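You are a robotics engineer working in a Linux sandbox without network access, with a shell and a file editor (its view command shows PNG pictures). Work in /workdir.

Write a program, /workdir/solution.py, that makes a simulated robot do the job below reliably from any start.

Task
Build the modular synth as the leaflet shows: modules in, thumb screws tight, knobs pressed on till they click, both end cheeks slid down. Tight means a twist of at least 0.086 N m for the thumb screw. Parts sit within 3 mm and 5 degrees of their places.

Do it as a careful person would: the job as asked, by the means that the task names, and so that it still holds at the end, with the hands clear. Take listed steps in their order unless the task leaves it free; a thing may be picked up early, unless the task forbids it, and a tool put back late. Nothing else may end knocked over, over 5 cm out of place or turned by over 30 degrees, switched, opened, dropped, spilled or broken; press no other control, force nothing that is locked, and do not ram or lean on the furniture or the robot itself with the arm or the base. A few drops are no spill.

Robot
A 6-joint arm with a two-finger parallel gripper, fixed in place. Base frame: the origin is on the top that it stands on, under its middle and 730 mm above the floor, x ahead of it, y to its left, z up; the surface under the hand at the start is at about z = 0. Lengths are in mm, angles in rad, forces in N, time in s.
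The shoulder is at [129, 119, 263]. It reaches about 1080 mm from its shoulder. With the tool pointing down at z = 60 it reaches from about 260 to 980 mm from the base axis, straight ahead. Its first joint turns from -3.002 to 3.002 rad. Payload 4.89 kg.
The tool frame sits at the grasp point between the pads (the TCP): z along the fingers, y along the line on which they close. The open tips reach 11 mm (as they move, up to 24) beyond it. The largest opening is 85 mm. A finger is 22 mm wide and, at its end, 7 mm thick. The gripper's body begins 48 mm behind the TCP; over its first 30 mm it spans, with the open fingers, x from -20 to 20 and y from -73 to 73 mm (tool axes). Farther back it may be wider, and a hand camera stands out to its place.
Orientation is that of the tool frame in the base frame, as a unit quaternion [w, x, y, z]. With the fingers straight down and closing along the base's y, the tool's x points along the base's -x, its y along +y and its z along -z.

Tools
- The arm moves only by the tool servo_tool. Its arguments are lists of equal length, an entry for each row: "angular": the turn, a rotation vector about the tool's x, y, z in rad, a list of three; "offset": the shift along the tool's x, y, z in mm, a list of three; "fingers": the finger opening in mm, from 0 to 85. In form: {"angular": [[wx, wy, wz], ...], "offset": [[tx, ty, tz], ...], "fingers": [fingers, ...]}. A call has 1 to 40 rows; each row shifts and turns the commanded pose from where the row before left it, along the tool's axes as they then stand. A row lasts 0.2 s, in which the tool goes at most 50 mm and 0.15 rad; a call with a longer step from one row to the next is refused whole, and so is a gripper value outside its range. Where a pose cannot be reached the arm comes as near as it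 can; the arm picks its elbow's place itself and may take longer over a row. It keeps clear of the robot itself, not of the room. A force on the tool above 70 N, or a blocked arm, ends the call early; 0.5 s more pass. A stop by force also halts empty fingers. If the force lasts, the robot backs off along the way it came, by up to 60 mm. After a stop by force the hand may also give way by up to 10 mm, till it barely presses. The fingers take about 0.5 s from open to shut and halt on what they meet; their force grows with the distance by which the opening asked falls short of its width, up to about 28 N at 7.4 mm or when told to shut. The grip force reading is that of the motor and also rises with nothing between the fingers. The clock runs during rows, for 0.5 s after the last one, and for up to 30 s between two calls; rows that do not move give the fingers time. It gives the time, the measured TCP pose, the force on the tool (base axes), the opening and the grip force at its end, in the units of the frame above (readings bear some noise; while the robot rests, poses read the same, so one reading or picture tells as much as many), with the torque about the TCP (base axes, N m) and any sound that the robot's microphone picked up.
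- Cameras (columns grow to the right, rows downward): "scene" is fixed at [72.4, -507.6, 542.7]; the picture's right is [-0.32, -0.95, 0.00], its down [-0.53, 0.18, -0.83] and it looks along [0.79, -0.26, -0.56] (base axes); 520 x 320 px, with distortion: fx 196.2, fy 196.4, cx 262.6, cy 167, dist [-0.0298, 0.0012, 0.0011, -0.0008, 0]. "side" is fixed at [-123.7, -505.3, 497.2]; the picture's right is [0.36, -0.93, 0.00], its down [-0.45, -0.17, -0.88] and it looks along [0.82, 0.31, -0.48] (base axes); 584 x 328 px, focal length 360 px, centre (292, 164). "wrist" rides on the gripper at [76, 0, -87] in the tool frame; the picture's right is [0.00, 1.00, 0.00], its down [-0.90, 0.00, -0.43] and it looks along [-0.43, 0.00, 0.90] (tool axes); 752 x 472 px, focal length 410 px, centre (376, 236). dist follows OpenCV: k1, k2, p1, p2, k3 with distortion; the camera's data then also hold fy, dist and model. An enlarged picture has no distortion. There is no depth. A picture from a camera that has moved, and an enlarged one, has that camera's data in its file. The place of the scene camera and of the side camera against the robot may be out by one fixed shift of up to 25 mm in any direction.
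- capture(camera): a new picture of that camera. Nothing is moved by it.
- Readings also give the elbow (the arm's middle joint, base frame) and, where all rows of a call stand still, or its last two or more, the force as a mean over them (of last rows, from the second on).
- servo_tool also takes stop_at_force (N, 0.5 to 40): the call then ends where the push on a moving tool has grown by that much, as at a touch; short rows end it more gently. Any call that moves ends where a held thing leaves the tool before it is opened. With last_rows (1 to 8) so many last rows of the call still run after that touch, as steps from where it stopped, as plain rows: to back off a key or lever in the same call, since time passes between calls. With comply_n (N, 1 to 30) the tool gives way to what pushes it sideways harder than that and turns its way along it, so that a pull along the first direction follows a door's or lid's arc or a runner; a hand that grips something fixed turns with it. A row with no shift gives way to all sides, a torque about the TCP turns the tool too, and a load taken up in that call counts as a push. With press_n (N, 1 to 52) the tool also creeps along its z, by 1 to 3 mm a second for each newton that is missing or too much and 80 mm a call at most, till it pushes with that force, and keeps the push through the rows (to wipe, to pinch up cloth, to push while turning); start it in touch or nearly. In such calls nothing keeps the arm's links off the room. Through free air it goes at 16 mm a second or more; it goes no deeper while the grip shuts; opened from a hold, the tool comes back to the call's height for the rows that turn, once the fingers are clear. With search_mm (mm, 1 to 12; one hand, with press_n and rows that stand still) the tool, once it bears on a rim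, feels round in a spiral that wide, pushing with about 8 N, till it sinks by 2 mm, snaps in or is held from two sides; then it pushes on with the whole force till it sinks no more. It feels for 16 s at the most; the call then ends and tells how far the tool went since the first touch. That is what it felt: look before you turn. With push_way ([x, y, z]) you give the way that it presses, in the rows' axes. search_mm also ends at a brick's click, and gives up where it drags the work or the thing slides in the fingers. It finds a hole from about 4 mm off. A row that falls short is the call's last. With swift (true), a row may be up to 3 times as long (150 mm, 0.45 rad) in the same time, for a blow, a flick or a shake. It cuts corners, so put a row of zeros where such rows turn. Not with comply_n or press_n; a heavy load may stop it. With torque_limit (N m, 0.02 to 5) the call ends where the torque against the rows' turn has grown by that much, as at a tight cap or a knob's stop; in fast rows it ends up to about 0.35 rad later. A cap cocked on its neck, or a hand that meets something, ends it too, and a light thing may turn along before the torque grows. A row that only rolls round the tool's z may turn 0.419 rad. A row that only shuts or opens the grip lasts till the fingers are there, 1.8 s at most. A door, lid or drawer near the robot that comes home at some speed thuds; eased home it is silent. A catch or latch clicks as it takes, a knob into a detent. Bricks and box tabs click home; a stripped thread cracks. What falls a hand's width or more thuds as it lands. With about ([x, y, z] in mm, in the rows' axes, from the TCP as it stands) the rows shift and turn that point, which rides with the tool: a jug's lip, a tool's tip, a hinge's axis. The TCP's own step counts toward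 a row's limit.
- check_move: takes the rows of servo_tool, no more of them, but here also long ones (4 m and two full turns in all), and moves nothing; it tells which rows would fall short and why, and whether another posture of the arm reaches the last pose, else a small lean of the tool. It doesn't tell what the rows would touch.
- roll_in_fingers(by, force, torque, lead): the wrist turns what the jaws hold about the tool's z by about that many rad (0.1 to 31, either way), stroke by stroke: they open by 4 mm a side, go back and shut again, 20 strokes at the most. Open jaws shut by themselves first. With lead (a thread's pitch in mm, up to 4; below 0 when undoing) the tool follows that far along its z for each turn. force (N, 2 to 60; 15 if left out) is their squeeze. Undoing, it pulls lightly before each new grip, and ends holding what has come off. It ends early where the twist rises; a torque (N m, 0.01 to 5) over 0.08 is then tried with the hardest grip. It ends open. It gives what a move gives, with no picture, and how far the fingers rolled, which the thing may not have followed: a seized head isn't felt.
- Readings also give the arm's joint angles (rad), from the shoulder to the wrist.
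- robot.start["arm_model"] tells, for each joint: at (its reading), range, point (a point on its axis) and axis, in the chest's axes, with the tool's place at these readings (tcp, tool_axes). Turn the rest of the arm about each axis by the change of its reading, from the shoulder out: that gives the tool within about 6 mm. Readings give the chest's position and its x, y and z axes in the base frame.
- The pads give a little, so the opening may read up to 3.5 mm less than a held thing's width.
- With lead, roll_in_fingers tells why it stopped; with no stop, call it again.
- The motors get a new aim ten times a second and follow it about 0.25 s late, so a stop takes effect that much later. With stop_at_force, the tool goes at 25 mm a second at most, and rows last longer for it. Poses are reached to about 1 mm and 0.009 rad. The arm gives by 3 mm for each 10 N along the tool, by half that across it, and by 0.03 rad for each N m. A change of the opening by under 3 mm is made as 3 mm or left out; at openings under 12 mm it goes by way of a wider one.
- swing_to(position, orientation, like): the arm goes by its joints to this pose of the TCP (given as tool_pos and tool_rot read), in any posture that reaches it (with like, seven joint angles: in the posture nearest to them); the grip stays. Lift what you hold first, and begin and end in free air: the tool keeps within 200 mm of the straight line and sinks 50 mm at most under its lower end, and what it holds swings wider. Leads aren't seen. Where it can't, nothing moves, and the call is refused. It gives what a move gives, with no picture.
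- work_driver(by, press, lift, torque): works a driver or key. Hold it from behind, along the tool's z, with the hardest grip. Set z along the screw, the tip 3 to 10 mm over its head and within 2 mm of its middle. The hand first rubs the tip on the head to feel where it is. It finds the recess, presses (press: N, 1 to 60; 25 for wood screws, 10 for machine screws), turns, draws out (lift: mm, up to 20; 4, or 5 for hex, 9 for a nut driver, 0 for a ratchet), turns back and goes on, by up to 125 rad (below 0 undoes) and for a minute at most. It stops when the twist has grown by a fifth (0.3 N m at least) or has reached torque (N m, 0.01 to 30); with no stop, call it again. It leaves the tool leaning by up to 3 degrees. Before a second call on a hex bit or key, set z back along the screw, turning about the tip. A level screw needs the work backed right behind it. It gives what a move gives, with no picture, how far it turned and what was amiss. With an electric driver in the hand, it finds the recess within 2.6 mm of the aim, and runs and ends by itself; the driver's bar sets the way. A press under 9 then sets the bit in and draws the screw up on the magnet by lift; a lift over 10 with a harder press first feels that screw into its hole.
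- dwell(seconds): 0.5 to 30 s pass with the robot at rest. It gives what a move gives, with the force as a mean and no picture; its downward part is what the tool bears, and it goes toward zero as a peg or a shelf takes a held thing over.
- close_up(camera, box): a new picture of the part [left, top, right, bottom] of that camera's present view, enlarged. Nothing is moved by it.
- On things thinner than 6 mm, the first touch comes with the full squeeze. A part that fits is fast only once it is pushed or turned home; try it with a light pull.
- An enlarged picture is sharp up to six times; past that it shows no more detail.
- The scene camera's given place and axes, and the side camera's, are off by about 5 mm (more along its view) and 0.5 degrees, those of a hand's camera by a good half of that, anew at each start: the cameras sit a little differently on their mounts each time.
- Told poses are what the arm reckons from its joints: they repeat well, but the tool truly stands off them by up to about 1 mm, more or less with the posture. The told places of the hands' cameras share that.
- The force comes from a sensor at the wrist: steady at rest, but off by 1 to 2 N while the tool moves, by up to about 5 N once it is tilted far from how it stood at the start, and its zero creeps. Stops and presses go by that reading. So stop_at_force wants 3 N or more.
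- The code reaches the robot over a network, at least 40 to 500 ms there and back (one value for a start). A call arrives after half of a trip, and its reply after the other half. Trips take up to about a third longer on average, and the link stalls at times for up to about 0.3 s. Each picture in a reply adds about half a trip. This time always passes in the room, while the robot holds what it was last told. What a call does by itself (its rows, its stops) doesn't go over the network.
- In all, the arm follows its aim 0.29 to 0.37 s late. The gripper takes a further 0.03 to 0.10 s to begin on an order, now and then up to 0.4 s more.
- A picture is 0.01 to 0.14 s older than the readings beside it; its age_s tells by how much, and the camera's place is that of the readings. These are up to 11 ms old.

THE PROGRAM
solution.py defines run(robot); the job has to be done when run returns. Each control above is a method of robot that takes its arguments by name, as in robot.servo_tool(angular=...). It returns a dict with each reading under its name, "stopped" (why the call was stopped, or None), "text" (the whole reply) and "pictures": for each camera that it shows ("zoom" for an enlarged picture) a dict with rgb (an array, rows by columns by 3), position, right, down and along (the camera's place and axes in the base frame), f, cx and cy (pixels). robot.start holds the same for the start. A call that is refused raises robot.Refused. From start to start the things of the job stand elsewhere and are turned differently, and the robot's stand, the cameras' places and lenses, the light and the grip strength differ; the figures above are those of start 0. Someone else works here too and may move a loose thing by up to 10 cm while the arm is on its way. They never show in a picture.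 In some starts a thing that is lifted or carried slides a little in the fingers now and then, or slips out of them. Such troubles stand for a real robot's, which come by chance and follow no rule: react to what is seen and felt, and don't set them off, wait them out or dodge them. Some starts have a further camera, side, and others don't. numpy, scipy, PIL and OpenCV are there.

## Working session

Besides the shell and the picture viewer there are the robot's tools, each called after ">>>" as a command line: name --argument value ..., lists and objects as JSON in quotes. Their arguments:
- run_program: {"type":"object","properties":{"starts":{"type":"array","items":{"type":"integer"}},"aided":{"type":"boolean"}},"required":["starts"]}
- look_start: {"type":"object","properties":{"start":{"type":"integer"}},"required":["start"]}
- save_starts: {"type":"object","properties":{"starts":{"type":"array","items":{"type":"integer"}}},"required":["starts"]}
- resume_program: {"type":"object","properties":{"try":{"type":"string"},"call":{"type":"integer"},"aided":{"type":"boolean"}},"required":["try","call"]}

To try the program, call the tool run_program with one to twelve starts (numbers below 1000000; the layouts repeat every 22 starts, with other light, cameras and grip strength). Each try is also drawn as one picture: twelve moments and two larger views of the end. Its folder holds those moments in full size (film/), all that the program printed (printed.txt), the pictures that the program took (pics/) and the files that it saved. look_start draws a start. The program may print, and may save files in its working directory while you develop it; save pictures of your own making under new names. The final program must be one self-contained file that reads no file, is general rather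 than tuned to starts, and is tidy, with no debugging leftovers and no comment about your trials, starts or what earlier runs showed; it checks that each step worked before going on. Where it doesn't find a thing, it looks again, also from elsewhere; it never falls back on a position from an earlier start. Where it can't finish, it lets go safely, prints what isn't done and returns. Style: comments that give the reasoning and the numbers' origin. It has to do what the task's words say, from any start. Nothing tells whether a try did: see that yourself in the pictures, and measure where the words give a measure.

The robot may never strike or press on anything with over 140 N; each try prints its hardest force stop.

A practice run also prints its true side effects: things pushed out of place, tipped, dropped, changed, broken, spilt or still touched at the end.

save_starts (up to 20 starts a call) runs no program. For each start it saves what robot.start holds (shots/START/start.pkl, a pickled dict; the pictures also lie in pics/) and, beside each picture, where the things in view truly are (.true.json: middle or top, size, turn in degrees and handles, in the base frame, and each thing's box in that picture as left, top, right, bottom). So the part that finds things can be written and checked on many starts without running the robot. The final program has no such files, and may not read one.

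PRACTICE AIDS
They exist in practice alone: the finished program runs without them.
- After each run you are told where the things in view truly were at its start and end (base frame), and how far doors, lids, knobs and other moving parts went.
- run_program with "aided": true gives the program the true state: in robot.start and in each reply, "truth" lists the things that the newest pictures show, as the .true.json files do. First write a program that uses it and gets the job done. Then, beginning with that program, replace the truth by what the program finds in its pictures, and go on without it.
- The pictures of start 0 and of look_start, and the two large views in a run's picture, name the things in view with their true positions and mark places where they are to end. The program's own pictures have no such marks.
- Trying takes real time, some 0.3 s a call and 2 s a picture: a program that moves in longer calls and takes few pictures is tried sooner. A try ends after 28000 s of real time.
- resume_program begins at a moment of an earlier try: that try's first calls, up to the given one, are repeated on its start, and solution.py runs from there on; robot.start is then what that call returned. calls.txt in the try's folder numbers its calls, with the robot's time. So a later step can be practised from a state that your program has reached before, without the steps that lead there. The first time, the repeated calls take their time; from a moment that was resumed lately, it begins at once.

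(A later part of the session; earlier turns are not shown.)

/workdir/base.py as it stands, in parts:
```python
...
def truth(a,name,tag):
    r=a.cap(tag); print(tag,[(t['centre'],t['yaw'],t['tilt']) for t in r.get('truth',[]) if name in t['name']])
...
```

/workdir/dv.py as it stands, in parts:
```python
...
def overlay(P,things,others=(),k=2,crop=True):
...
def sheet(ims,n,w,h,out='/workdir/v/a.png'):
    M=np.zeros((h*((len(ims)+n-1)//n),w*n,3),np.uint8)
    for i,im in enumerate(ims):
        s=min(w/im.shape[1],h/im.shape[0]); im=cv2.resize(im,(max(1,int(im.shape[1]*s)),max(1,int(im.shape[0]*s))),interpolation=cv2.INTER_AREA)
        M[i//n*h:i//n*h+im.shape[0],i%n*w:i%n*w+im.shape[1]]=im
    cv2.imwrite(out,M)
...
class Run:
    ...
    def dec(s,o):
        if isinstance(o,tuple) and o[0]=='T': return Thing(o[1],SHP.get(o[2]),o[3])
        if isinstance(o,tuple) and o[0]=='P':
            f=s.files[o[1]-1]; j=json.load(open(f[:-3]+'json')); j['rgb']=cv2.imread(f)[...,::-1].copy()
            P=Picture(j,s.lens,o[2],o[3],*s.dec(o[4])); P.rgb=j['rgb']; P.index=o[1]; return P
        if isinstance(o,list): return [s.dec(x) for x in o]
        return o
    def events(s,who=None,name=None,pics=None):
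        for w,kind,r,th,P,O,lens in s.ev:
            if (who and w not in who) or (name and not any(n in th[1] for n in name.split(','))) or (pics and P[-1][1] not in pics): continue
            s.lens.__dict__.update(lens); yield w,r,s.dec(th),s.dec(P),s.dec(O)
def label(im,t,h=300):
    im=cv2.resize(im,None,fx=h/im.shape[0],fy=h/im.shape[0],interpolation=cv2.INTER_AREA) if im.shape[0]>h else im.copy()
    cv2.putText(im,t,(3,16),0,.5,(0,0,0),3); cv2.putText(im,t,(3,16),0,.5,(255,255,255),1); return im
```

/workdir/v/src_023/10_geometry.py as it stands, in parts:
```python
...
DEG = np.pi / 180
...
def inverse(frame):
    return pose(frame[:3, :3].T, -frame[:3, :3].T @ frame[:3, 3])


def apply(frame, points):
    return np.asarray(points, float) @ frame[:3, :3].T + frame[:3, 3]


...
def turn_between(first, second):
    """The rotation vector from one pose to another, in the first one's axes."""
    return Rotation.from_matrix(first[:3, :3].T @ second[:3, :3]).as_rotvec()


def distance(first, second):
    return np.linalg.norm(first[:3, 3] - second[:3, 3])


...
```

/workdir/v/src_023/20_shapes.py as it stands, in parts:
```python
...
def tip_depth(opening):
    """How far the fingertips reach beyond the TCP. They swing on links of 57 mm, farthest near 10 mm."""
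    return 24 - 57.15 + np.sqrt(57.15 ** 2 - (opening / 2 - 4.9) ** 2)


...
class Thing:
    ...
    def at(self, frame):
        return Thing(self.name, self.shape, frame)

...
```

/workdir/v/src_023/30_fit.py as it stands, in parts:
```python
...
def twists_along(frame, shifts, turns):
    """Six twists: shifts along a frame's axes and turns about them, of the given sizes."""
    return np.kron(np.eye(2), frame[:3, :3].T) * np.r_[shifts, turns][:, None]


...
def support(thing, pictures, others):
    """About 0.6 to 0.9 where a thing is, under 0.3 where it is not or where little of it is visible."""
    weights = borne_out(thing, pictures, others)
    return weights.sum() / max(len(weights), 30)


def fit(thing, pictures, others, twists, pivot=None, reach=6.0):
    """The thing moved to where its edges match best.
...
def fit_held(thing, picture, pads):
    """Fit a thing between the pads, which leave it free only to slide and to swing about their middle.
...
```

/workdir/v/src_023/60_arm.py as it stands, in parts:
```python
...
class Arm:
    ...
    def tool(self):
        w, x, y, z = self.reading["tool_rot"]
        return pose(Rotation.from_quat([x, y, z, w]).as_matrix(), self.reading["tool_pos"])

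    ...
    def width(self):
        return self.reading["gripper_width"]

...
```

```bash
cd /workdir && cat > t17.py <<'EOF'
# fit_held on stored events: prior, picture, truth
from dv import *
import re
def cases(run):
    R=Run(run); L=open(R.d+'/log.txt').read().splitlines(); truth={}; width={}; w=85
    for l in L:
        m=re.search(r' w([\d.]+) F',l)
        if m: w=float(m[1])
        m=re.search(r'^ *\d+ p(\d+) .* held \[.*TRUE (\[.*?\]) yaw (\S+) tilt (\S+)',l)
        if m: truth[int(m[1])]=(np.array(eval(m[2])),m[4]); width[int(m[1])]=w
    prior={}
    for w,kind,r,th,P,O,lens in R.ev:
        for p in P:
            if p[4]: prior[p[1]]=p[4][0]
    last=None
    for w,r,th,P,O in R.events(who=['held']):
        p=P[0]
        if p.index in prior: pr=R.dec(prior[p.index])
        elif last is not None and last.name==th.name: pr=last.at(p.tool@last.frame)
        else: continue
        first=last is None or distance(inverse(p.tool)@pr.frame,last.frame)>1e-3
        last=th.at(inverse(p.tool)@th.frame)
        if p.index in truth: yield p,pr,th,truth[p.index],width[p.index],first,r
if __name__=='__main__':
  for run in sys.argv[2:]:
    for p,pr,th,(T,tilt),w,first,r in cases(run):
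        if not first or sys.argv[1] not in th.name: continue
        pads=apply(p.tool,(tip_depth(w)-6)*Z); s,f=fit_held(pr,p,pads); rot=lambda a:np.linalg.norm(turn_between(a.frame,pr.frame))/DEG
        print(run[4:],p.index,th.name,f'prior {np.linalg.norm(pr.middle-T):.1f} old {np.linalg.norm(th.middle-T):.1f} ({r:.2f}, {rot(th):.1f}) new {np.linalg.norm(f.middle-T):.1f} ({s:.2f}, {rot(f):.1f}) tilt {tilt}',flush=True)
EOF
OMP_NUM_THREADS=1 python t17.py screw $(cd runs; ls -d 023_*) | cut -c1-200
```

```text
start1 58 screw prior 1.2 old 1.4 (0.82, 0.8) new 1.4 (0.82, 0.8) tilt 1
start1 65 screw prior 1.0 old 1.1 (0.84, 0.4) new 1.1 (0.84, 0.4) tilt 1
start1 72 screw prior 2.7 old 1.7 (0.82, 0.4) new 1.7 (0.82, 0.4) tilt 1
start1 79 screw prior 2.2 old 1.2 (0.82, 0.6) new 1.2 (0.82, 0.6) tilt 1
start10 41 screw prior 0.9 old 1.2 (0.84, 1.0) new 1.2 (0.84, 1.0) tilt 0
start10 50 screw prior 1.5 old 1.4 (0.84, 1.0) new 1.4 (0.84, 1.0) tilt 2
start10 59 screw prior 1.3 old 1.6 (0.74, 1.2) new 1.6 (0.74, 1.2) tilt 1
start10 68 screw prior 1.1 old 1.5 (0.81, 0.9) new 1.5 (0.81, 0.9) tilt 2
start11 42 screw prior 1.1 old 0.4 (0.79, 0.7) new 0.4 (0.79, 0.7) tilt 2
start11 49 screw prior 1.1 old 2.0 (0.72, 0.4) new 2.0 (0.72, 0.4) tilt 2
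start11 64 screw prior 1.0 old 0.7 (0.82, 0.2) new 0.7 (0.82, 0.2) tilt 2
start11 89 screw prior 0.8 old 0.6 (0.83, 1.0) new 0.6 (0.83, 1.0) tilt 2
start12 44 screw prior 1.6 old 0.7 (0.83, 0.7) new 0.7 (0.83, 0.7) tilt 2
start12 53 screw prior 1.4 old 0.8 (0.82, 1.1) new 0.8 (0.82, 1.1) tilt 2
start12 60 screw prior 1.9 old 0.9 (0.81, 0.1) new 0.9 (0.81, 0.1) tilt 1
start12 67 screw prior 0.6 old 1.4 (0.78, 0.3) new 1.4 (0.78, 0.3) tilt 1
start2 43 screw prior 1.3 old 0.4 (0.84, 0.4) new 0.4 (0.84, 0.4) tilt 2
start2 51 screw prior 1.3 old 1.1 (0.89, 1.1) new 1.1 (0.89, 1.1) tilt 2
start2 58 screw prior 0.7 old 0.3 (0.91, 0.6) new 0.3 (0.91, 0.6) tilt 2
start2 81 screw prior 0.4 old 0.5 (0.92, 0.9) new 0.5 (0.92, 0.9) tilt 1
start2 103 screw prior 1.5 old 0.8 (0.74, 0.2) new 0.8 (0.74, 0.2) tilt 2
start2 110 screw prior 1.4 old 0.6 (0.80, 0.6) new 0.6 (0.80, 0.6) tilt 1
start3 42 screw prior 1.9 old 8.7 (0.80, 3.1) new 8.7 (0.80, 3.1) tilt 2
start3 56 screw prior 0.7 old 7.9 (0.79, 2.5) new 7.9 (0.79, 2.5) tilt 2
start3 66 screw prior 1.5 old 2.0 (0.76, 0.8) new 2.0 (0.76, 0.8) tilt 2
start3 75 screw prior 1.3 old 1.1 (0.75, 0.8) new 1.1 (0.75, 0.8) tilt 1
start4 42 screw prior 1.4 old 1.5 (0.81, 0.3) new 1.5 (0.81, 0.3) tilt 2
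start4 50 screw prior 0.3 old 1.5 (0.90, 0.0) new 1.5 (0.90, 0.0) tilt 1
start4 64 screw prior 1.6 old 0.9 (0.81, 0.1) new 0.9 (0.81, 0.1) tilt 2
start4 73 screw prior 1.4 old 1.0 (0.83, 0.5) new 1.0 (0.83, 0.5) tilt 2
start5 87 screw prior 0.8 old 1.1 (0.85, 3.5) new 1.1 (0.85, 3.5) tilt 1
start5 94 screw prior 1.5 old 1.8 (0.76, 0.6) new 1.8 (0.76, 0.6) tilt 2
start5 103 screw prior 1.4 old 1.4 (0.79, 0.8) new 1.4 (0.79, 0.8) tilt 2
start5 112 screw prior 0.9 old 1.1 (0.85, 1.0) new 1.1 (0.85, 1.0) tilt 1
start6 60 screw prior 0.9 old 1.0 (0.87, 0.8) new 1.0 (0.87, 0.8) tilt 2
start6 94 screw prior 1.1 old 0.9 (0.80, 2.5) new 0.9 (0.80, 2.5) tilt 4
start6 105 screw prior 0.5 old 0.8 (0.83, 0.9) new 0.8 (0.83, 0.9) tilt 2
start6 112 screw prior 1.8 old 2.9 (0.81, 22.8) new 2.9 (0.81, 22.8) tilt 25
start7 43 screw prior 1.0 old 1.3 (0.84, 0.9) new 1.3 (0.84, 0.9) tilt 2
start7 50 screw prior 1.3 old 1.0 (0.74, 1.0) new 1.0 (0.74, 1.0) tilt 1
start7 58 screw prior 1.3 old 0.7 (0.78, 1.0) new 0.7 (0.78, 1.0) tilt 1
start7 68 screw prior 0.8 old 1.2 (0.81, 0.2) new 1.2 (0.81, 0.2) tilt 2
start8 56 screw prior 0.8 old 1.4 (0.86, 0.2) new 1.4 (0.86, 0.2) tilt 1
start8 78 screw prior 1.2 old 1.4 (0.77, 0.6) new 1.4 (0.77, 0.6) tilt 1
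start8 85 screw prior 2.8 old 1.2 (0.78, 0.8) new 1.2 (0.78, 0.8) tilt 2
start8 94 screw prior 1.4 old 0.6 (0.66, 1.1) new 0.6 (0.66, 1.1) tilt 2
start8 115 screw prior 0.7 old 0.9 (0.82, 0.9) new 0.9 (0.82, 0.9) tilt 1
start9 44 screw prior 0.6 old 2.8 (0.88, 2.4) new 2.8 (0.88, 2.4) tilt 1
start9 61 screw prior 1.7 old 0.7 (0.79, 1.0) new 0.7 (0.79, 1.0) tilt 1
start9 81 screw prior 1.2 old 5.7 (0.80, 2.7) new 5.7 (0.80, 2.7) tilt 1
start9 110 screw prior 0.8 old 1.1 (0.78, 0.9) new 1.1 (0.78, 0.9) tilt 1
start9 117 screw prior 0.6 old 1.0 (0.67, 0.6) new 1.0 (0.67, 0.6) tilt 2
```

```bash
cd /workdir && cat > /tmp/t.py <<'EOF'
from t17 import *
ims=[]
for run,pics in (('023_start3',(42,56)),('023_start9',(44,81))):
  for p,pr,th,(T,tilt),w,first,r in cases(run):
    if p.index not in pics: continue
    pads=apply(p.tool,(tip_depth(w)-6)*Z)
    def twists(slide, swing):
        x, y, z, about_x, about_y, about_z = twists_along(p.tool, (slide, 0.4, 0.6 * slide), (0.006, swing, 0.006))
        return [x, z, about_y, y, about_x, about_z]
    st=fit(pr,[p],[],twists(1.2,.02),pads,reach=2)
    for n,t in (('prior',pr),('stay',st),('slid',th)):
        print(run,p.index,n,round(support(t,[p],[]),2),(inverse(p.tool)@t.frame)[:3,3],(inverse(p.tool)@t.frame)[:3,2],apply(inverse(p.tool),t.middle), apply(inverse(p.tool),T))
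        ims.append(label(overlay(p,[t],k=3),f'{run[4:]} {p.index} {n}'))
sheet(ims,6,300,400)
EOF
OMP_NUM_THREADS=1 PYTHONPATH=. python /tmp/t.py
```

```text
Traceback (most recent call last):
  File "/tmp/t.py", line 1, in <module>
    from t17 import *
  File "/workdir/t17.py", line 2, in <module>
    from dv import *
  File "/workdir/dv.py", line 2, in <module>
    exec(''.join(open(f).read() for f in sorted(glob.glob('/workdir/src/*.py'))))
    ~~~~^^^^^^^^^^^^^^^^^^^^^^^^^^^^^^^^^^^^^^^^^^^^^^^^^^^^^^^^^^^^^^^^^^^^^^^^^
  File "<string>", line 8, in <module>
ModuleNotFoundError: No module named 'cv2'
```

View /workdir/v/a.png

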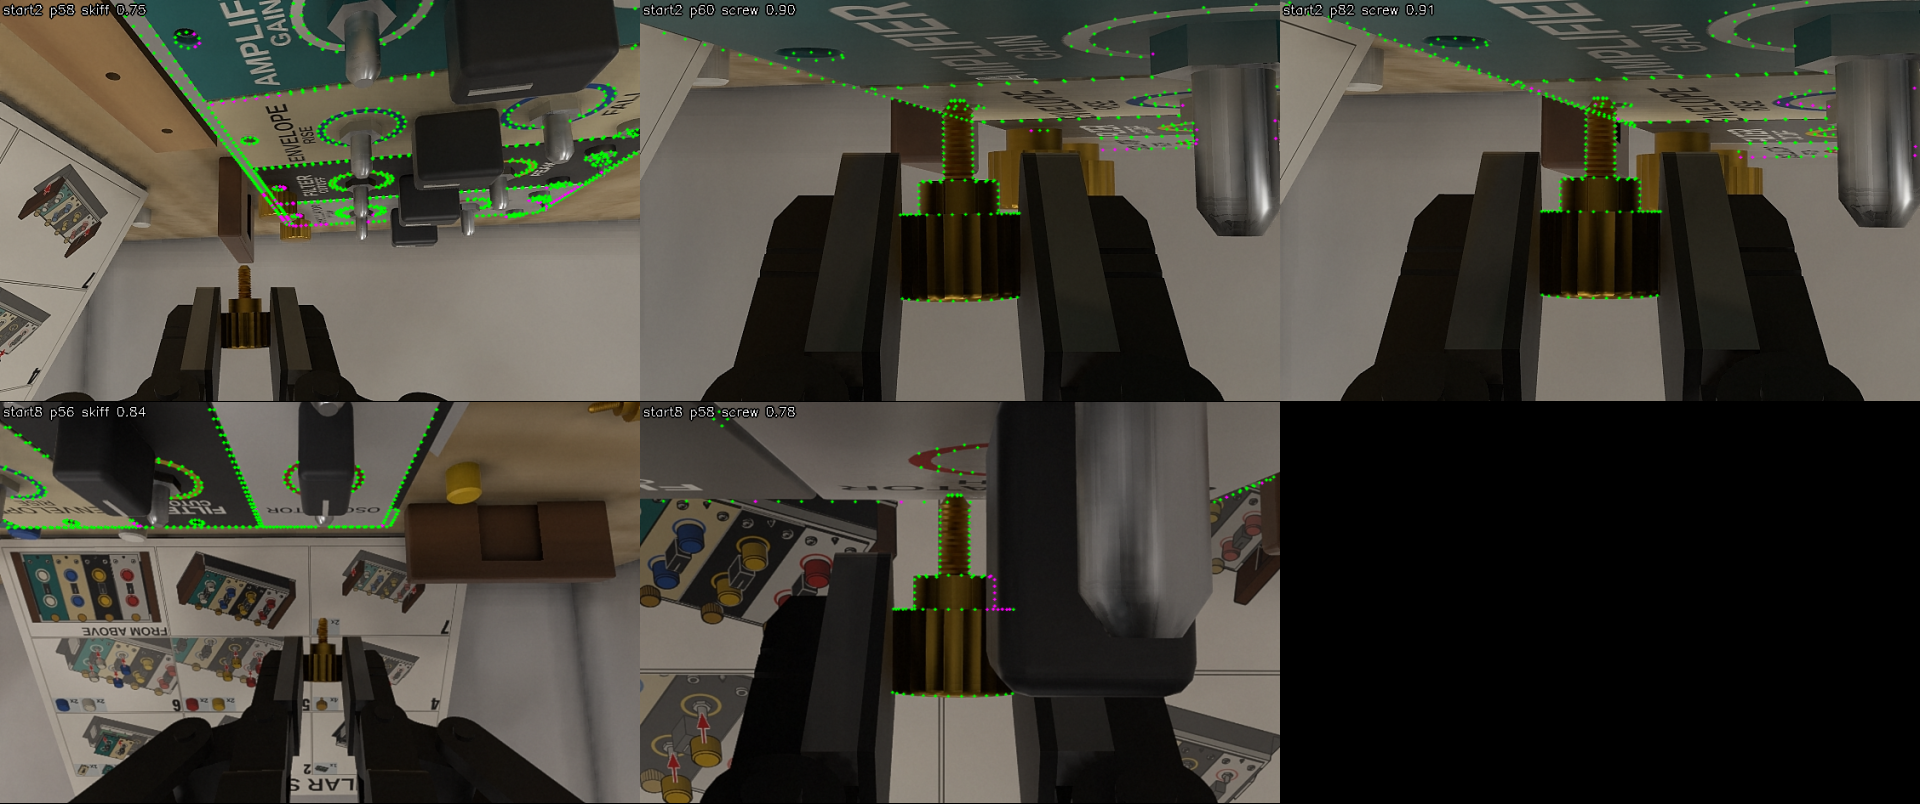

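```bash
cd /workdir && echo $PYTHONPATH; cat > py <<'EOF'
#!/bin/bash
OMP_NUM_THREADS=1 PYTHONPATH=/workdir:$PYTHONPATH exec python "$@"
EOF
chmod +x py; ./py /tmp/t.py
```

```text
023_start3 42 prior 0.4 [12.22 -0.   31.75] [-0.82 -0.   -0.57] [ 2.47 -0.   24.92] [ 2.7  -0.9  23.31]
023_start3 42 stay 0.7 [10.65 -0.28 32.54] [-0.81  0.   -0.58] [ 0.98 -0.27 25.61] [ 2.7  -0.9  23.31]
023_start3 42 slid 0.8 [ 6.78 -0.54 37.55] [-0.79 -0.   -0.62] [-2.58 -0.57 30.21] [ 2.7  -0.9  23.31]
023_start3 56 prior 0.65 [12.22 -0.   31.75] [-0.82  0.   -0.57] [ 2.47 -0.   24.92] [ 2.87 -0.28 24.37]
023_start3 56 stay 0.68 [11.34 -0.15 33.02] [-0.81  0.   -0.58] [ 1.67 -0.15 26.08] [ 2.87 -0.28 24.37]
023_start3 56 slid 0.79 [ 7.65 -0.24 37.95] [-0.79 -0.   -0.61] [-1.79 -0.27 30.7 ] [ 2.87 -0.28 24.37]
023_start9 44 prior 0.45 [ 0.   -0.   37.92] [ 0.  0. -1.] [ 0.   -0.   26.02] [ 0.53 -0.29 25.8 ]
023_start9 44 stay 0.77 [ 0.49  0.49 39.03] [-0.02 -0.   -1.  ] [ 0.26  0.48 27.13] [ 0.53 -0.29 25.8 ]
023_start9 44 slid 0.88 [-1.24  0.62 39.98] [ 0.04 -0.   -1.  ] [-0.74  0.61 28.09] [ 0.53 -0.29 25.8 ]
023_start9 81 prior 0.34 [ 5.61  0.   35.04] [-0.59  0.   -0.81] [-1.39 -0.   25.41] [-2.05 -0.36 24.44]
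023_start9 81 stay 0.73 [ 4.34  0.52 34.73] [-0.6  0.  -0.8] [-2.83  0.55 25.23] [-2.05 -0.36 24.44]
023_start9 81 slid 0.8 [ 0.88  0.54 38.75] [-0.55 -0.   -0.84] [-5.66  0.54 28.81] [-2.05 -0.36 24.44]
```

View /workdir/v/a.png

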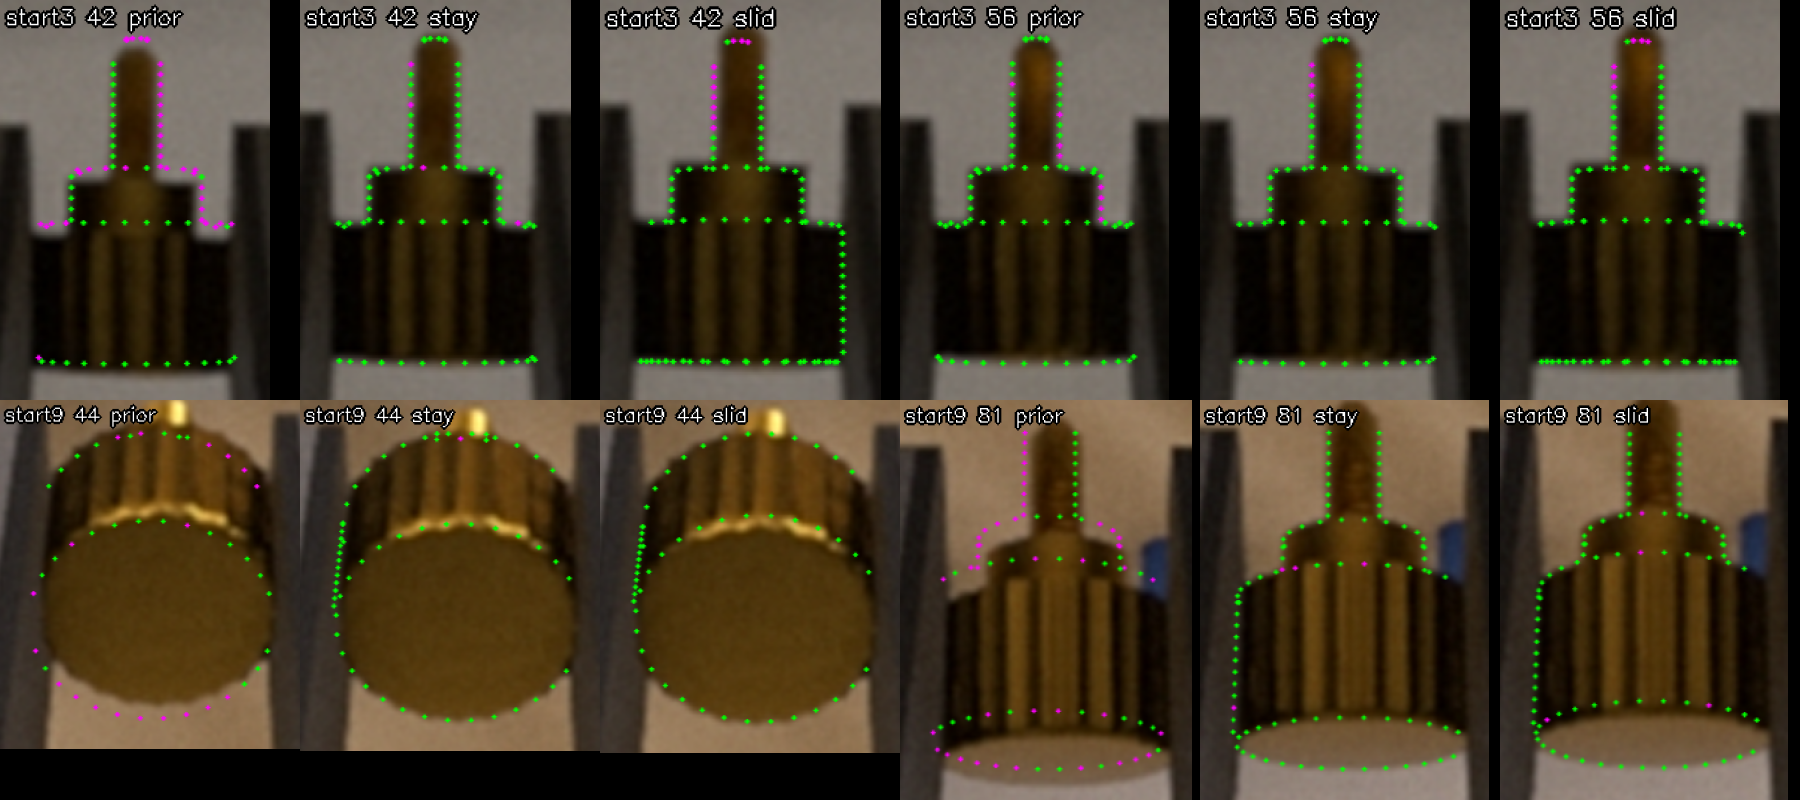

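```bash
cd /workdir && cat > /tmp/t.py <<'EOF'
from t17 import *
for run in sys.argv[1:]:
  for p,pr,th,(T,tilt),w,first,r in cases(run):
    into=inverse(p.tool)
    if np.linalg.norm(pr.middle-T)>3 or distance(pr.frame,th.frame)>2.5 or np.linalg.norm(turn_between(pr.frame,th.frame))>3*DEG:
        print(run[4:],p.index,th.name,'first' if first else '','true-prior',(T-pr.middle)@p.tool[:3,:3],'fit-prior',(th.middle-pr.middle)@p.tool[:3,:3],f'rot {np.linalg.norm(turn_between(pr.frame,th.frame))/DEG:.1f} tilt {tilt} down',-p.tool[2,:3], round(r,2))
EOF
./py /tmp/t.py $(cd runs; ls -d 023_* 022_*)
```

```text
start14 158 blue knob first true-prior [50.51 -0.16 51.29] fit-prior [ 0.27 -0.31  0.39] rot 0.2 tilt 0 down [-0.01 -0.    1.  ] 0.89
start14 159 blue knob  true-prior [50.77  1.05 16.59] fit-prior [-0.12  0.22  0.72] rot 0.2 tilt 0 down [-0. -0.  1.] 0.9
start14 160 blue knob  true-prior [50.83  0.53  3.77] fit-prior [ 0.23 -0.04  0.07] rot 0.2 tilt 0 down [-0. -0.  1.] 0.89
start14 182 cheek  true-prior [ 1.77  0.44 -2.39] fit-prior [ 1.19 -0.05 -0.56] rot 1.0 tilt 1 down [-0.01  0.    1.  ] 0.87
start14 188 cheek  true-prior [-1.63  0.54 -1.36] fit-prior [-2.15 -0.29  0.73] rot 2.1 tilt 0 down [-0.  0.  1.] 0.91
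start15 76 screw first true-prior [ 0.7  -0.48  2.71] fit-prior [0.46 0.5  2.78] rot 0.6 tilt 1 down [ 0.58 -0.    0.81] 0.83
start15 142 blue knob first true-prior [-49.94   1.26  50.86] fit-prior [-0.55 -0.19  0.55] rot 0.3 tilt 0 down [0. 0. 1.] 0.84
start15 143 blue knob  true-prior [-49.77   1.5   17.01] fit-prior [ 0.05  0.06 -0.1 ] rot 0.3 tilt 0 down [0.01 0.01 1.  ] 0.84
start15 144 blue knob  true-prior [-49.6    0.94   4.01] fit-prior [ 0.4   0.06 -0.21] rot 0.1 tilt 0 down [0.01 0.01 1.  ] 0.89
start15 171 cheek first true-prior [-1.1   0.54  1.15] fit-prior [-1.14 -0.32  2.33] rot 0.7 tilt 0 down [0.   0.01 1.  ] 0.92
start16 20 oscillator  true-prior [ 0.   -0.62  2.87] fit-prior [-0.06  0.11  3.28] rot 0.1 tilt 0 down [ 0.01 -0.    1.  ] 0.83
start16 59 amplifier first true-prior [-0.26 -0.02  3.96] fit-prior [-0.76 -0.21  3.81] rot 0.1 tilt 0 down [-0.  0.  1.] 0.83
start17 65 screw first true-prior [-0.59 -0.25 -1.1 ] fit-prior [-3.79 -0.33  2.49] rot 4.8 tilt 2 down [0.7  0.   0.71] 0.78
start17 66 screw  true-prior [ 3.38  1.11 -3.1 ] fit-prior [0.3  0.1  0.57] rot 1.1 tilt 4 down [ 0.76 -0.    0.65] 0.86
start17 67 screw  true-prior [ 2.92  0.37 -3.37] fit-prior [-0.19 -0.13  0.44] rot 0.4 tilt 2 down [0.75 0.   0.66] 0.81
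start17 128 blue knob first true-prior [ 0.37 -0.3   3.38] fit-prior [0.3  0.41 2.32] rot 0.2 tilt 1 down [-0.4  -0.    0.92] 0.83
start17 164 cheek  true-prior [ 0.78  1.04 -2.54] fit-prior [-0.97 -0.    2.64] rot 2.8 tilt 1 down [-0.04  0.01  1.  ] 0.86
start17 165 cheek  true-prior [ 1.12  0.83 -4.78] fit-prior [ 0.2  -0.27 -0.56] rot 0.2 tilt 3 down [-0.08 -0.01  1.  ] 0.85
start17 166 cheek  true-prior [ 0.54  0.82 -4.21] fit-prior [ 0.38  0.21 -2.39] rot 1.1 tilt 1 down [-0.07 -0.    1.  ] 0.93
start19 24 filter first true-prior [-2.02 -0.62  1.45] fit-prior [-1.36  0.56  2.13] rot 0.1 tilt 0 down [-0. -0.  1.] 0.89
start19 42 screw first true-prior [1.62 0.74 0.56] fit-prior [-0.4 -0.8  4.6] rot 3.3 tilt 2 down [0.82 0.   0.57] 0.86
start19 43 screw  true-prior [ 1.38  1.75 -3.61] fit-prior [0.06 0.21 0.42] rot 0.5 tilt 2 down [0.85 0.01 0.53] 0.67
start19 44 screw  true-prior [ 1.45  1.46 -3.79] fit-prior [-9.36  0.12  0.61] rot 7.1 tilt 1 down [0.85 0.01 0.53] 0.4
start19 45 screw  true-prior [10.    1.65 -3.63] fit-prior [ 0.44 -0.41  0.08] rot 0.5 tilt 4 down [ 0.8  -0.01  0.6 ] 0.58
start19 91 screw  true-prior [-2.49 -1.8  -0.21] fit-prior [-1.04 -0.23  0.43] rot 1.0 tilt 1 down [0.61 0.   0.79] 0.82
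start19 137 screw first true-prior [-1.1   0.68  0.59] fit-prior [-1.85 -0.88  2.86] rot 2.3 tilt 2 down [0.82 0.   0.57] 0.84
start19 140 screw  true-prior [ 1.14  1.99 -2.31] fit-prior [0.11 0.17 0.17] rot 0.3 tilt 2 down [0.85 0.01 0.53] 0.86
start19 147 red knob first true-prior [0.37 0.68 0.78] fit-prior [-0.41 -0.82  3.12] rot 0.4 tilt 1 down [ 0. -0.  1.] 0.88
start19 148 red knob  true-prior [ 0.75  1.87 -2.44] fit-prior [ 0.01 -0.1  -0.34] rot 0.2 tilt 1 down [0.01 0.01 1.  ] 0.88
start19 149 red knob  true-prior [ 0.75  2.28 -2.1 ] fit-prior [ 0.33  0.54 -0.23] rot 0.1 tilt 1 down [0.   0.01 1.  ] 0.9
start19 181 yellow knob first true-prior [0.01 0.36 1.08] fit-prior [-0.58 -0.63  2.84] rot 0.5 tilt 0 down [0.01 0.   1.  ] 0.85
start19 188 blue knob first true-prior [0.07 0.34 2.49] fit-prior [-0.53 -0.43  4.86] rot 0.2 tilt 1 down [ 0.01 -0.    1.  ] 0.87
start19 191 blue knob  true-prior [ 1.24  1.87 -2.17] fit-prior [ 0.08  0.19 -0.03] rot 0.1 tilt 1 down [ 0.01 -0.    1.  ] 0.86
start19 199 blue knob  true-prior [ 1.41  1.68 -2.2 ] fit-prior [0.4  0.11 0.18] rot 0.1 tilt 1 down [ 0.01 -0.01  1.  ] 0.86
start19 204 blue knob  true-prior [ 0.79  1.87 -2.31] fit-prior [ 0.3   0.08 -0.08] rot 0.2 tilt 1 down [ 0.01 -0.01  1.  ] 0.87
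start19 221 blue knob first true-prior [0.62 0.61 3.38] fit-prior [ 3.57 -0.42  0.59] rot 4.5 tilt 0 down [0.01 0.   1.  ] 0.77
start19 222 blue knob  true-prior [-2.98  1.38  2.92] fit-prior [-4.14 -0.24  5.29] rot 4.3 tilt 5 down [0.08 0.   1.  ] 0.84
start19 229 blue knob  true-prior [ 1.3   1.52 -2.3 ] fit-prior [ 0.24  0.06 -0.03] rot 0.2 tilt 0 down [0.01 0.   1.  ] 0.87
start19 231 blue knob  true-prior [ 0.72  1.76 -2.41] fit-prior [-0.05  0.31 -0.29] rot 0.1 tilt 0 down [0.01 0.   1.  ] 0.88
start19 237 blue knob  true-prior [ 0.94  1.79 -2.26] fit-prior [ 0.16  0.28 -0.29] rot 0.1 tilt 0 down [0.01 0.   1.  ] 0.88
start19 254 blue knob first true-prior [-0.28  0.76  4.59] fit-prior [ 3.17 -0.27  0.99] rot 4.9 tilt 1 down [ 0. -0.  1.] 0.77
start19 255 blue knob  true-prior [-3.64  0.61  3.73] fit-prior [-4.12 -0.53  5.2 ] rot 4.8 tilt 5 down [ 0.09 -0.    1.  ] 0.81
start19 258 blue knob  true-prior [ 0.85  1.76 -2.28] fit-prior [-0.01  0.08 -0.23] rot 0.2 tilt 0 down [0. 0. 1.] 0.86
start19 259 blue knob  true-prior [ 1.25  1.89 -2.05] fit-prior [0.05 0.06 0.22] rot 0.2 tilt 0 down [0. 0. 1.] 0.85
start19 262 blue knob  true-prior [ 1.2   1.97 -2.37] fit-prior [ 0.18  0.03 -0.36] rot 0.2 tilt 0 down [0. 0. 1.] 0.86
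start19 272 blue knob  true-prior [ 1.06  1.81 -2.23] fit-prior [ 0.22  0.05 -0.02] rot 0.1 tilt 0 down [0. 0. 1.] 0.86
start19 286 blue knob first true-prior [-0.89  1.18  4.79] fit-prior [ 0.79 -0.32  4.14] rot 2.9 tilt 0 down [0.01 0.   1.  ] 0.79
start19 287 blue knob  true-prior [-1.96  0.69  0.85] fit-prior [-1.98 -0.37  1.77] rot 2.6 tilt 3 down [0.06 0.   1.  ] 0.83
start19 292 blue knob  true-prior [ 1.02  2.07 -2.73] fit-prior [ 0.02  0.23 -0.67] rot 0.0 tilt 1 down [0.01 0.01 1.  ] 0.85
start19 319 blue knob first true-prior [0.6  0.21 4.88] fit-prior [ 1.84 -0.79  4.51] rot 3.2 tilt 0 down [0. 0. 1.] 0.7
start19 320 blue knob  true-prior [-1.65  1.71  0.91] fit-prior [-1.48 -0.25  1.67] rot 2.5 tilt 3 down [0.06 0.   1.  ] 0.81
start19 323 blue knob  true-prior [ 0.85  1.63 -2.45] fit-prior [ 0.13 -0.12 -0.32] rot 0.0 tilt 0 down [0.01 0.   1.  ] 0.86
start19 325 blue knob  true-prior [ 0.93  1.98 -2.2 ] fit-prior [ 0.34  0.13 -0.18] rot 0.2 tilt 0 down [0.01 0.   1.  ] 0.87
start19 327 blue knob  true-prior [ 0.71  1.95 -2.5 ] fit-prior [-0.07  0.16 -0.38] rot 0.2 tilt 0 down [0.01 0.   1.  ] 0.87
start19 331 blue knob  true-prior [ 1.1   1.32 -2.48] fit-prior [ 0.66  0.22 -0.12] rot 0.1 tilt 0 down [0.01 0.   1.  ] 0.87
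start19 337 blue knob  true-prior [ 0.56  1.7  -2.52] fit-prior [ 0.07 -0.2  -0.31] rot 0.2 tilt 0 down [0.01 0.   1.  ] 0.87
start19 339 blue knob  true-prior [ 1.29  1.62 -2.3 ] fit-prior [ 0.32 -0.14 -0.31] rot 0.1 tilt 0 down [0.01 0.   1.  ] 0.86
start19 352 blue knob first true-prior [1.1  0.15 4.58] fit-prior [ 3.7  -0.57  2.75] rot 3.6 tilt 0 down [ 0.01 -0.    1.  ] 0.74
start19 353 blue knob  true-prior [-2.49  1.67  2.42] fit-prior [-3.04  0.19  4.32] rot 3.1 tilt 4 down [ 0.07 -0.    1.  ] 0.85
start19 385 blue knob first true-prior [2.22 0.9  6.28] fit-prior [ 5.59 -0.08  3.08] rot 4.8 tilt 0 down [ 0. -0.  1.] 0.74
start19 386 blue knob  true-prior [-3.69  1.    2.84] fit-prior [-4.1  -0.66  4.34] rot 4.7 tilt 5 down [0.09 0.   1.  ] 0.79
start19 417 blue knob first true-prior [1.76 1.32 6.98] fit-prior [ 5.07 -0.29  3.38] rot 4.3 tilt 1 down [ 0.01 -0.    1.  ] 0.71
start19 418 blue knob  true-prior [-3.32  0.8   3.24] fit-prior [-3.5   0.    4.97] rot 4.0 tilt 4 down [0.08 0.   1.  ] 0.83
start20 67 screw first true-prior [-0.54  0.37 -0.97] fit-prior [-2.85 -0.46  0.72] rot 1.0 tilt 2 down [0.58 0.   0.81] 0.78
start20 160 blue knob first true-prior [-49.62   0.96  54.67] fit-prior [ 0.3  -0.45  1.29] rot 0.5 tilt 0 down [ 0.01 -0.    1.  ] 0.84
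start20 161 blue knob  true-prior [-48.9    0.84  20.72] fit-prior [ 0.31 -0.23  0.02] rot 0.8 tilt 0 down [0.01 0.   1.  ] 0.79
start20 162 blue knob  true-prior [-49.31   0.97   7.68] fit-prior [0.06 0.49 0.07] rot 0.3 tilt 0 down [ 0. -0.  1.] 0.87
start20 163 blue knob  true-prior [-49.41   0.37  20.21] fit-prior [ 0.04 -0.19 -0.24] rot 0.2 tilt 0 down [ 0. -0.  1.] 0.84
start20 164 blue knob  true-prior [-49.51   0.48   7.05] fit-prior [-0.17 -0.08 -0.04] rot 0.2 tilt 0 down [ 0. -0.  1.] 0.87
start20 193 cheek first true-prior [ 0.11 -0.58  2.9 ] fit-prior [-1.26 -0.26  3.16] rot 1.4 tilt 1 down [ 0.01 -0.    1.  ] 0.88
start1 142 blue knob first true-prior [50.52  0.62 50.85] fit-prior [-0.69 -0.25  0.86] rot 0.4 tilt 0 down [0. 0. 1.] 0.87
start1 143 blue knob  true-prior [51.01 -0.08 15.76] fit-prior [-0.06  0.23  0.21] rot 0.1 tilt 0 down [ 0.01 -0.01  1.  ] 0.88
start1 144 blue knob  true-prior [50.49 -0.86  3.45] fit-prior [ 0.42 -0.12 -0.12] rot 0.1 tilt 0 down [ 0.01 -0.01  1.  ] 0.9
start10 110 blue knob first true-prior [-49.67   1.85  52.03] fit-prior [-0.28 -0.38  0.57] rot 0.6 tilt 0 down [ 0. -0.  1.] 0.85
start10 111 blue knob  true-prior [-49.24   1.37  17.55] fit-prior [ 0.23  0.24 -0.36] rot 0.5 tilt 0 down [ 0.01 -0.    1.  ] 0.86
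start10 112 blue knob  true-prior [-49.68   0.89   4.32] fit-prior [-0.47 -0.69 -0.17] rot 0.2 tilt 0 down [ 0. -0.  1.] 0.86
start11 24 filter first true-prior [ 0.1  -0.    7.06] fit-prior [-0.26  0.11  6.9 ] rot 0.3 tilt 0 down [ 0. -0.  1.] 0.78
start11 124 blue knob first true-prior [-186.67  341.64   90.54] fit-prior [-1.19 -0.9   0.81] rot 0.1 tilt 0 down [-0.1  -0.    0.99] 0.78
start11 125 blue knob  true-prior [-182.37  342.26   54.53] fit-prior [-0.28  0.23  0.01] rot 0.4 tilt 0 down [-0.1   0.    0.99] 0.79
start11 126 blue knob  true-prior [-180.99  341.53   44.11] fit-prior [ 0.54  0.12 -0.62] rot 0.3 tilt 0 down [-0.1 -0.   1. ] 0.83
start12 88 yellow knob first true-prior [0.47 0.93 0.38] fit-prior [ 4.39  0.64 -2.97] rot 4.8 tilt 0 down [-0.    0.01  1.  ] 0.76
start12 89 yellow knob  true-prior [-3.72 -0.22  3.26] fit-prior [-3.95  0.15  3.81] rot 4.8 tilt 4 down [0.08 0.   1.  ] 0.82
start12 109 blue knob first true-prior [-44.11  -1.36  56.81] fit-prior [-0.16  0.42  0.74] rot 0.5 tilt 0 down [0.1  0.   0.99] 0.77
start12 110 blue knob  true-prior [-47.4   -0.34  21.99] fit-prior [-0.34  0.07  0.01] rot 0.2 tilt 0 down [0.11 0.   0.99] 0.74
start12 111 blue knob  true-prior [-49.09  -0.53   9.24] fit-prior [-0.08  0.06  0.42] rot 0.2 tilt 0 down [ 0.11 -0.01  0.99] 0.76
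start12 138 cheek first true-prior [-1.64 -0.35 -0.01] fit-prior [-3.04 -0.38  3.22] rot 1.0 tilt 0 down [-0. -0.  1.] 0.91
start12 140 cheek  true-prior [ 1.26 -0.22 -3.27] fit-prior [-0.08  0.1   0.09] rot 0.1 tilt 2 down [-0.04  0.    1.  ] 0.84
start2 153 blue knob first true-prior [-49.3   -0.36  51.6 ] fit-prior [-0.7   0.33  0.57] rot 0.5 tilt 0 down [ 0. -0.  1.] 0.89
start2 185 cheek  true-prior [ 0.49  0.   -0.56] fit-prior [-0.35  0.23  2.13] rot 2.1 tilt 1 down [-0. -0.  1.] 0.86
start2 186 cheek  true-prior [ 1.16 -0.2  -3.12] fit-prior [-0.24 -0.13  0.54] rot 0.6 tilt 2 down [-0.04  0.    1.  ] 0.88
start3 42 screw first true-prior [ 0.23 -0.9  -1.61] fit-prior [-5.05 -0.57  5.28] rot 3.1 tilt 2 down [0.82 0.   0.57] 0.8
start3 43 screw  true-prior [ 5.45 -0.13 -6.43] fit-prior [-0.88  0.27  0.45] rot 0.6 tilt 4 down [0.79 0.   0.61] 0.64
start3 44 screw  true-prior [ 6.66  0.06 -7.31] fit-prior [0.03 0.11 0.08] rot 0.1 tilt 4 down [0.79 0.   0.61] 0.65
start3 45 screw  true-prior [ 6.14 -0.12 -7.07] fit-prior [ 0.65  0.01 -0.34] rot 0.4 tilt 4 down [0.79 0.01 0.61] 0.7
start3 46 screw  true-prior [ 5.93 -0.56 -7.06] fit-prior [ 0.19  0.14 -0.39] rot 0.2 tilt 4 down [0.79 0.01 0.61] 0.66
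start3 47 screw  true-prior [ 5.54 -0.31 -6.43] fit-prior [ 0.39 -0.48 -0.43] rot 0.1 tilt 4 down [0.79 0.01 0.61] 0.71
start3 48 screw  true-prior [ 5.17 -0.35 -6.34] fit-prior [-0.2   0.   -0.32] rot 2.0 tilt 4 down [0.79 0.01 0.61] 0.67
start3 49 screw  true-prior [ 5.17  0.02 -5.47] fit-prior [-0.36  0.24  0.48] rot 1.5 tilt 6 down [0.77 0.01 0.64] 0.7
start3 50 screw  true-prior [ 5.39 -0.27 -5.92] fit-prior [ 4.94  0.15 -5.33] rot 4.7 tilt 4 down [0.79 0.01 0.62] 0.73
start3 56 screw first true-prior [ 0.4  -0.28 -0.56] fit-prior [-4.26 -0.27  5.78] rot 2.5 tilt 2 down [ 0.82 -0.    0.57] 0.79
start3 57 screw  true-prior [ 4.41  0.45 -6.05] fit-prior [-0.76  0.18 -0.08] rot 0.3 tilt 3 down [0.8 0.  0.6] 0.63
start3 58 screw  true-prior [ 4.99 -0.72 -5.65] fit-prior [ 3.84 -0.1  -4.58] rot 3.6 tilt 4 down [ 0.79 -0.    0.62] 0.73
start3 83 red knob  true-prior [-0.59  0.36  1.12] fit-prior [-2.3   0.48  3.01] rot 2.8 tilt 3 down [ 0.05 -0.    1.  ] 0.82
start3 104 yellow knob  true-prior [ 2.27 -0.   -2.1 ] fit-prior [ 1.2   0.01 -0.93] rot 0.4 tilt 1 down [0.58 0.   0.82] 0.82
start3 117 blue knob first true-prior [-48.94  -0.37  52.  ] fit-prior [ 0.68 -0.13  1.25] rot 0.6 tilt 0 down [-0.  0.  1.] 0.82
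start3 118 blue knob  true-prior [-49.15   0.37  17.63] fit-prior [-0.23 -0.15  0.56] rot 0.3 tilt 0 down [ 0.01 -0.    1.  ] 0.79
start3 119 blue knob  true-prior [-49.24   0.19   5.16] fit-prior [-0.12 -0.29 -0.7 ] rot 0.3 tilt 0 down [ 0.01 -0.    1.  ] 0.79
start4 115 blue knob first true-prior [-48.14  -0.87  51.74] fit-prior [0.07 0.68 1.57] rot 0.1 tilt 0 down [ 0.   -0.01  1.  ] 0.83
start4 131 white knob  true-prior [-49.3   -0.22   4.01] fit-prior [-0.06  0.28 -0.14] rot 0.0 tilt 0 down [0.01 0.   1.  ] 0.86
start5 87 screw first true-prior [-0.36  0.12  0.65] fit-prior [-0.91 -0.64  1.21] rot 3.5 tilt 1 down [-0.82 -0.    0.57] 0.85
start5 155 blue knob first true-prior [50.07 -0.21 51.87] fit-prior [-1.51 -0.01  0.94] rot 0.1 tilt 0 down [-0. -0.  1.] 0.88
start5 156 blue knob  true-prior [50.85 -0.08 16.58] fit-prior [-0.17 -0.17  0.16] rot 0.1 tilt 0 down [-0. -0.  1.] 0.88
start6 47 envelope  true-prior [ 0.09 -0.97  7.4 ] fit-prior [-0.07 -0.48  6.84] rot 0.1 tilt 0 down [0. 0. 1.] 0.9
start6 112 screw first true-prior [-1.28  0.25  1.24] fit-prior [-2.45 -0.79  3.67] rot 22.8 tilt 25 down [0.58 0.   0.81] 0.81
start6 121 red knob first true-prior [-0.19  0.15  0.79] fit-prior [-1.31  0.82  2.54] rot 0.3 tilt 0 down [0.01 0.   1.  ] 0.82
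start6 156 blue knob first true-prior [-50.59  -1.8   51.74] fit-prior [-0.6   0.39  1.  ] rot 0.8 tilt 0 down [-0. -0.  1.] 0.85
start6 157 blue knob  true-prior [-50.13  -1.12  17.39] fit-prior [-0.28  0.1   0.23] rot 0.4 tilt 0 down [ 0.01 -0.    1.  ] 0.85
start6 158 blue knob  true-prior [-49.86  -1.2    5.36] fit-prior [ 0.07  0.15 -0.24] rot 0.2 tilt 0 down [ 0.01 -0.    1.  ] 0.85
start6 180 cheek first true-prior [1.85 0.29 4.57] fit-prior [ 0.49 -0.39  6.03] rot 2.9 tilt 2 down [ 0. -0.  1.] 0.89
start6 211 cheek first true-prior [-0.59 -0.41 -0.11] fit-prior [-1.64  0.45  4.14] rot 2.6 tilt 1 down [-0.  0.  1.] 0.83
start6 212 cheek  true-prior [ 2.02 -1.09 -3.72] fit-prior [0.66 0.26 0.53] rot 0.1 tilt 3 down [-0.05  0.    1.  ] 0.84
start6 213 cheek  true-prior [ 0.6  -1.11 -4.17] fit-prior [-0.47 -0.22 -0.07] rot 0.2 tilt 3 down [-0.05 -0.    1.  ] 0.85
start7 133 white knob  true-prior [-49.75   0.32   5.05] fit-prior [ 0.28 -0.34 -0.07] rot 0.0 tilt 0 down [ 0.01 -0.    1.  ] 0.82
start7 146 cheek first true-prior [-0.34 -0.1   0.75] fit-prior [-1.13  0.88  2.32] rot 1.2 tilt 0 down [ 0. -0.  1.] 0.91
start8 48 amplifier first true-prior [-0.11 -0.6   6.96] fit-prior [0.44 0.3  7.96] rot 0.1 tilt 0 down [-0.  0.  1.] 0.85
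start8 170 blue knob first true-prior [-49.61  -0.14  51.36] fit-prior [0.17 0.1  0.95] rot 0.4 tilt 0 down [0. 0. 1.] 0.86
start8 171 blue knob  true-prior [-49.61   0.31  16.53] fit-prior [-0.42  0.11 -0.17] rot 0.4 tilt 0 down [ 0.01 -0.    1.  ] 0.84
start8 172 blue knob  true-prior [-49.31   0.22   4.28] fit-prior [ 0.18  0.07 -0.11] rot 0.1 tilt 0 down [ 0. -0.  1.] 0.89
start9 81 screw first true-prior [-0.66 -0.36 -0.97] fit-prior [-4.27  0.54  3.4 ] rot 2.7 tilt 1 down [ 0.59 -0.    0.81] 0.8
start9 82 screw  true-prior [ 3.6  -0.7  -4.54] fit-prior [-0.48  0.15  0.52] rot 0.2 tilt 4 down [ 0.55 -0.    0.83] 0.78
start9 83 screw  true-prior [ 3.88 -1.37 -4.84] fit-prior [ 0.64 -0.25 -0.75] rot 0.2 tilt 4 down [ 0.55 -0.    0.84] 0.75
start9 84 screw  true-prior [ 3.06 -0.87 -3.99] fit-prior [ 3.02 -0.06 -3.79] rot 2.8 tilt 4 down [ 0.55 -0.    0.84] 0.82
start9 159 blue knob first true-prior [-49.75  -1.51  51.4 ] fit-prior [-0.78  0.73  0.49] rot 0.8 tilt 0 down [-0.01  0.    1.  ] 0.83
start9 160 blue knob  true-prior [-49.98  -0.47  17.63] fit-prior [-0.67 -0.13  0.55] rot 0.4 tilt 0 down [0.01 0.01 1.  ] 0.82
start9 161 blue knob  true-prior [-48.81  -1.23   6.46] fit-prior [ 0.7 -0.1 -0.3] rot 0.2 tilt 0 down [0.01 0.   1.  ] 0.87
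start9 193 cheek  true-prior [-1.32 -1.05 -1.15] fit-prior [-1.98  0.07 -5.37] rot 1.5 tilt 2 down [ 0.06 -0.    1.  ] 0.83
start9 194 cheek  true-prior [ 0.98 -1.07  3.9 ] fit-prior [-0.36  0.07  1.78] rot 2.8 tilt 1 down [0.03 0.   1.  ] 0.82
```

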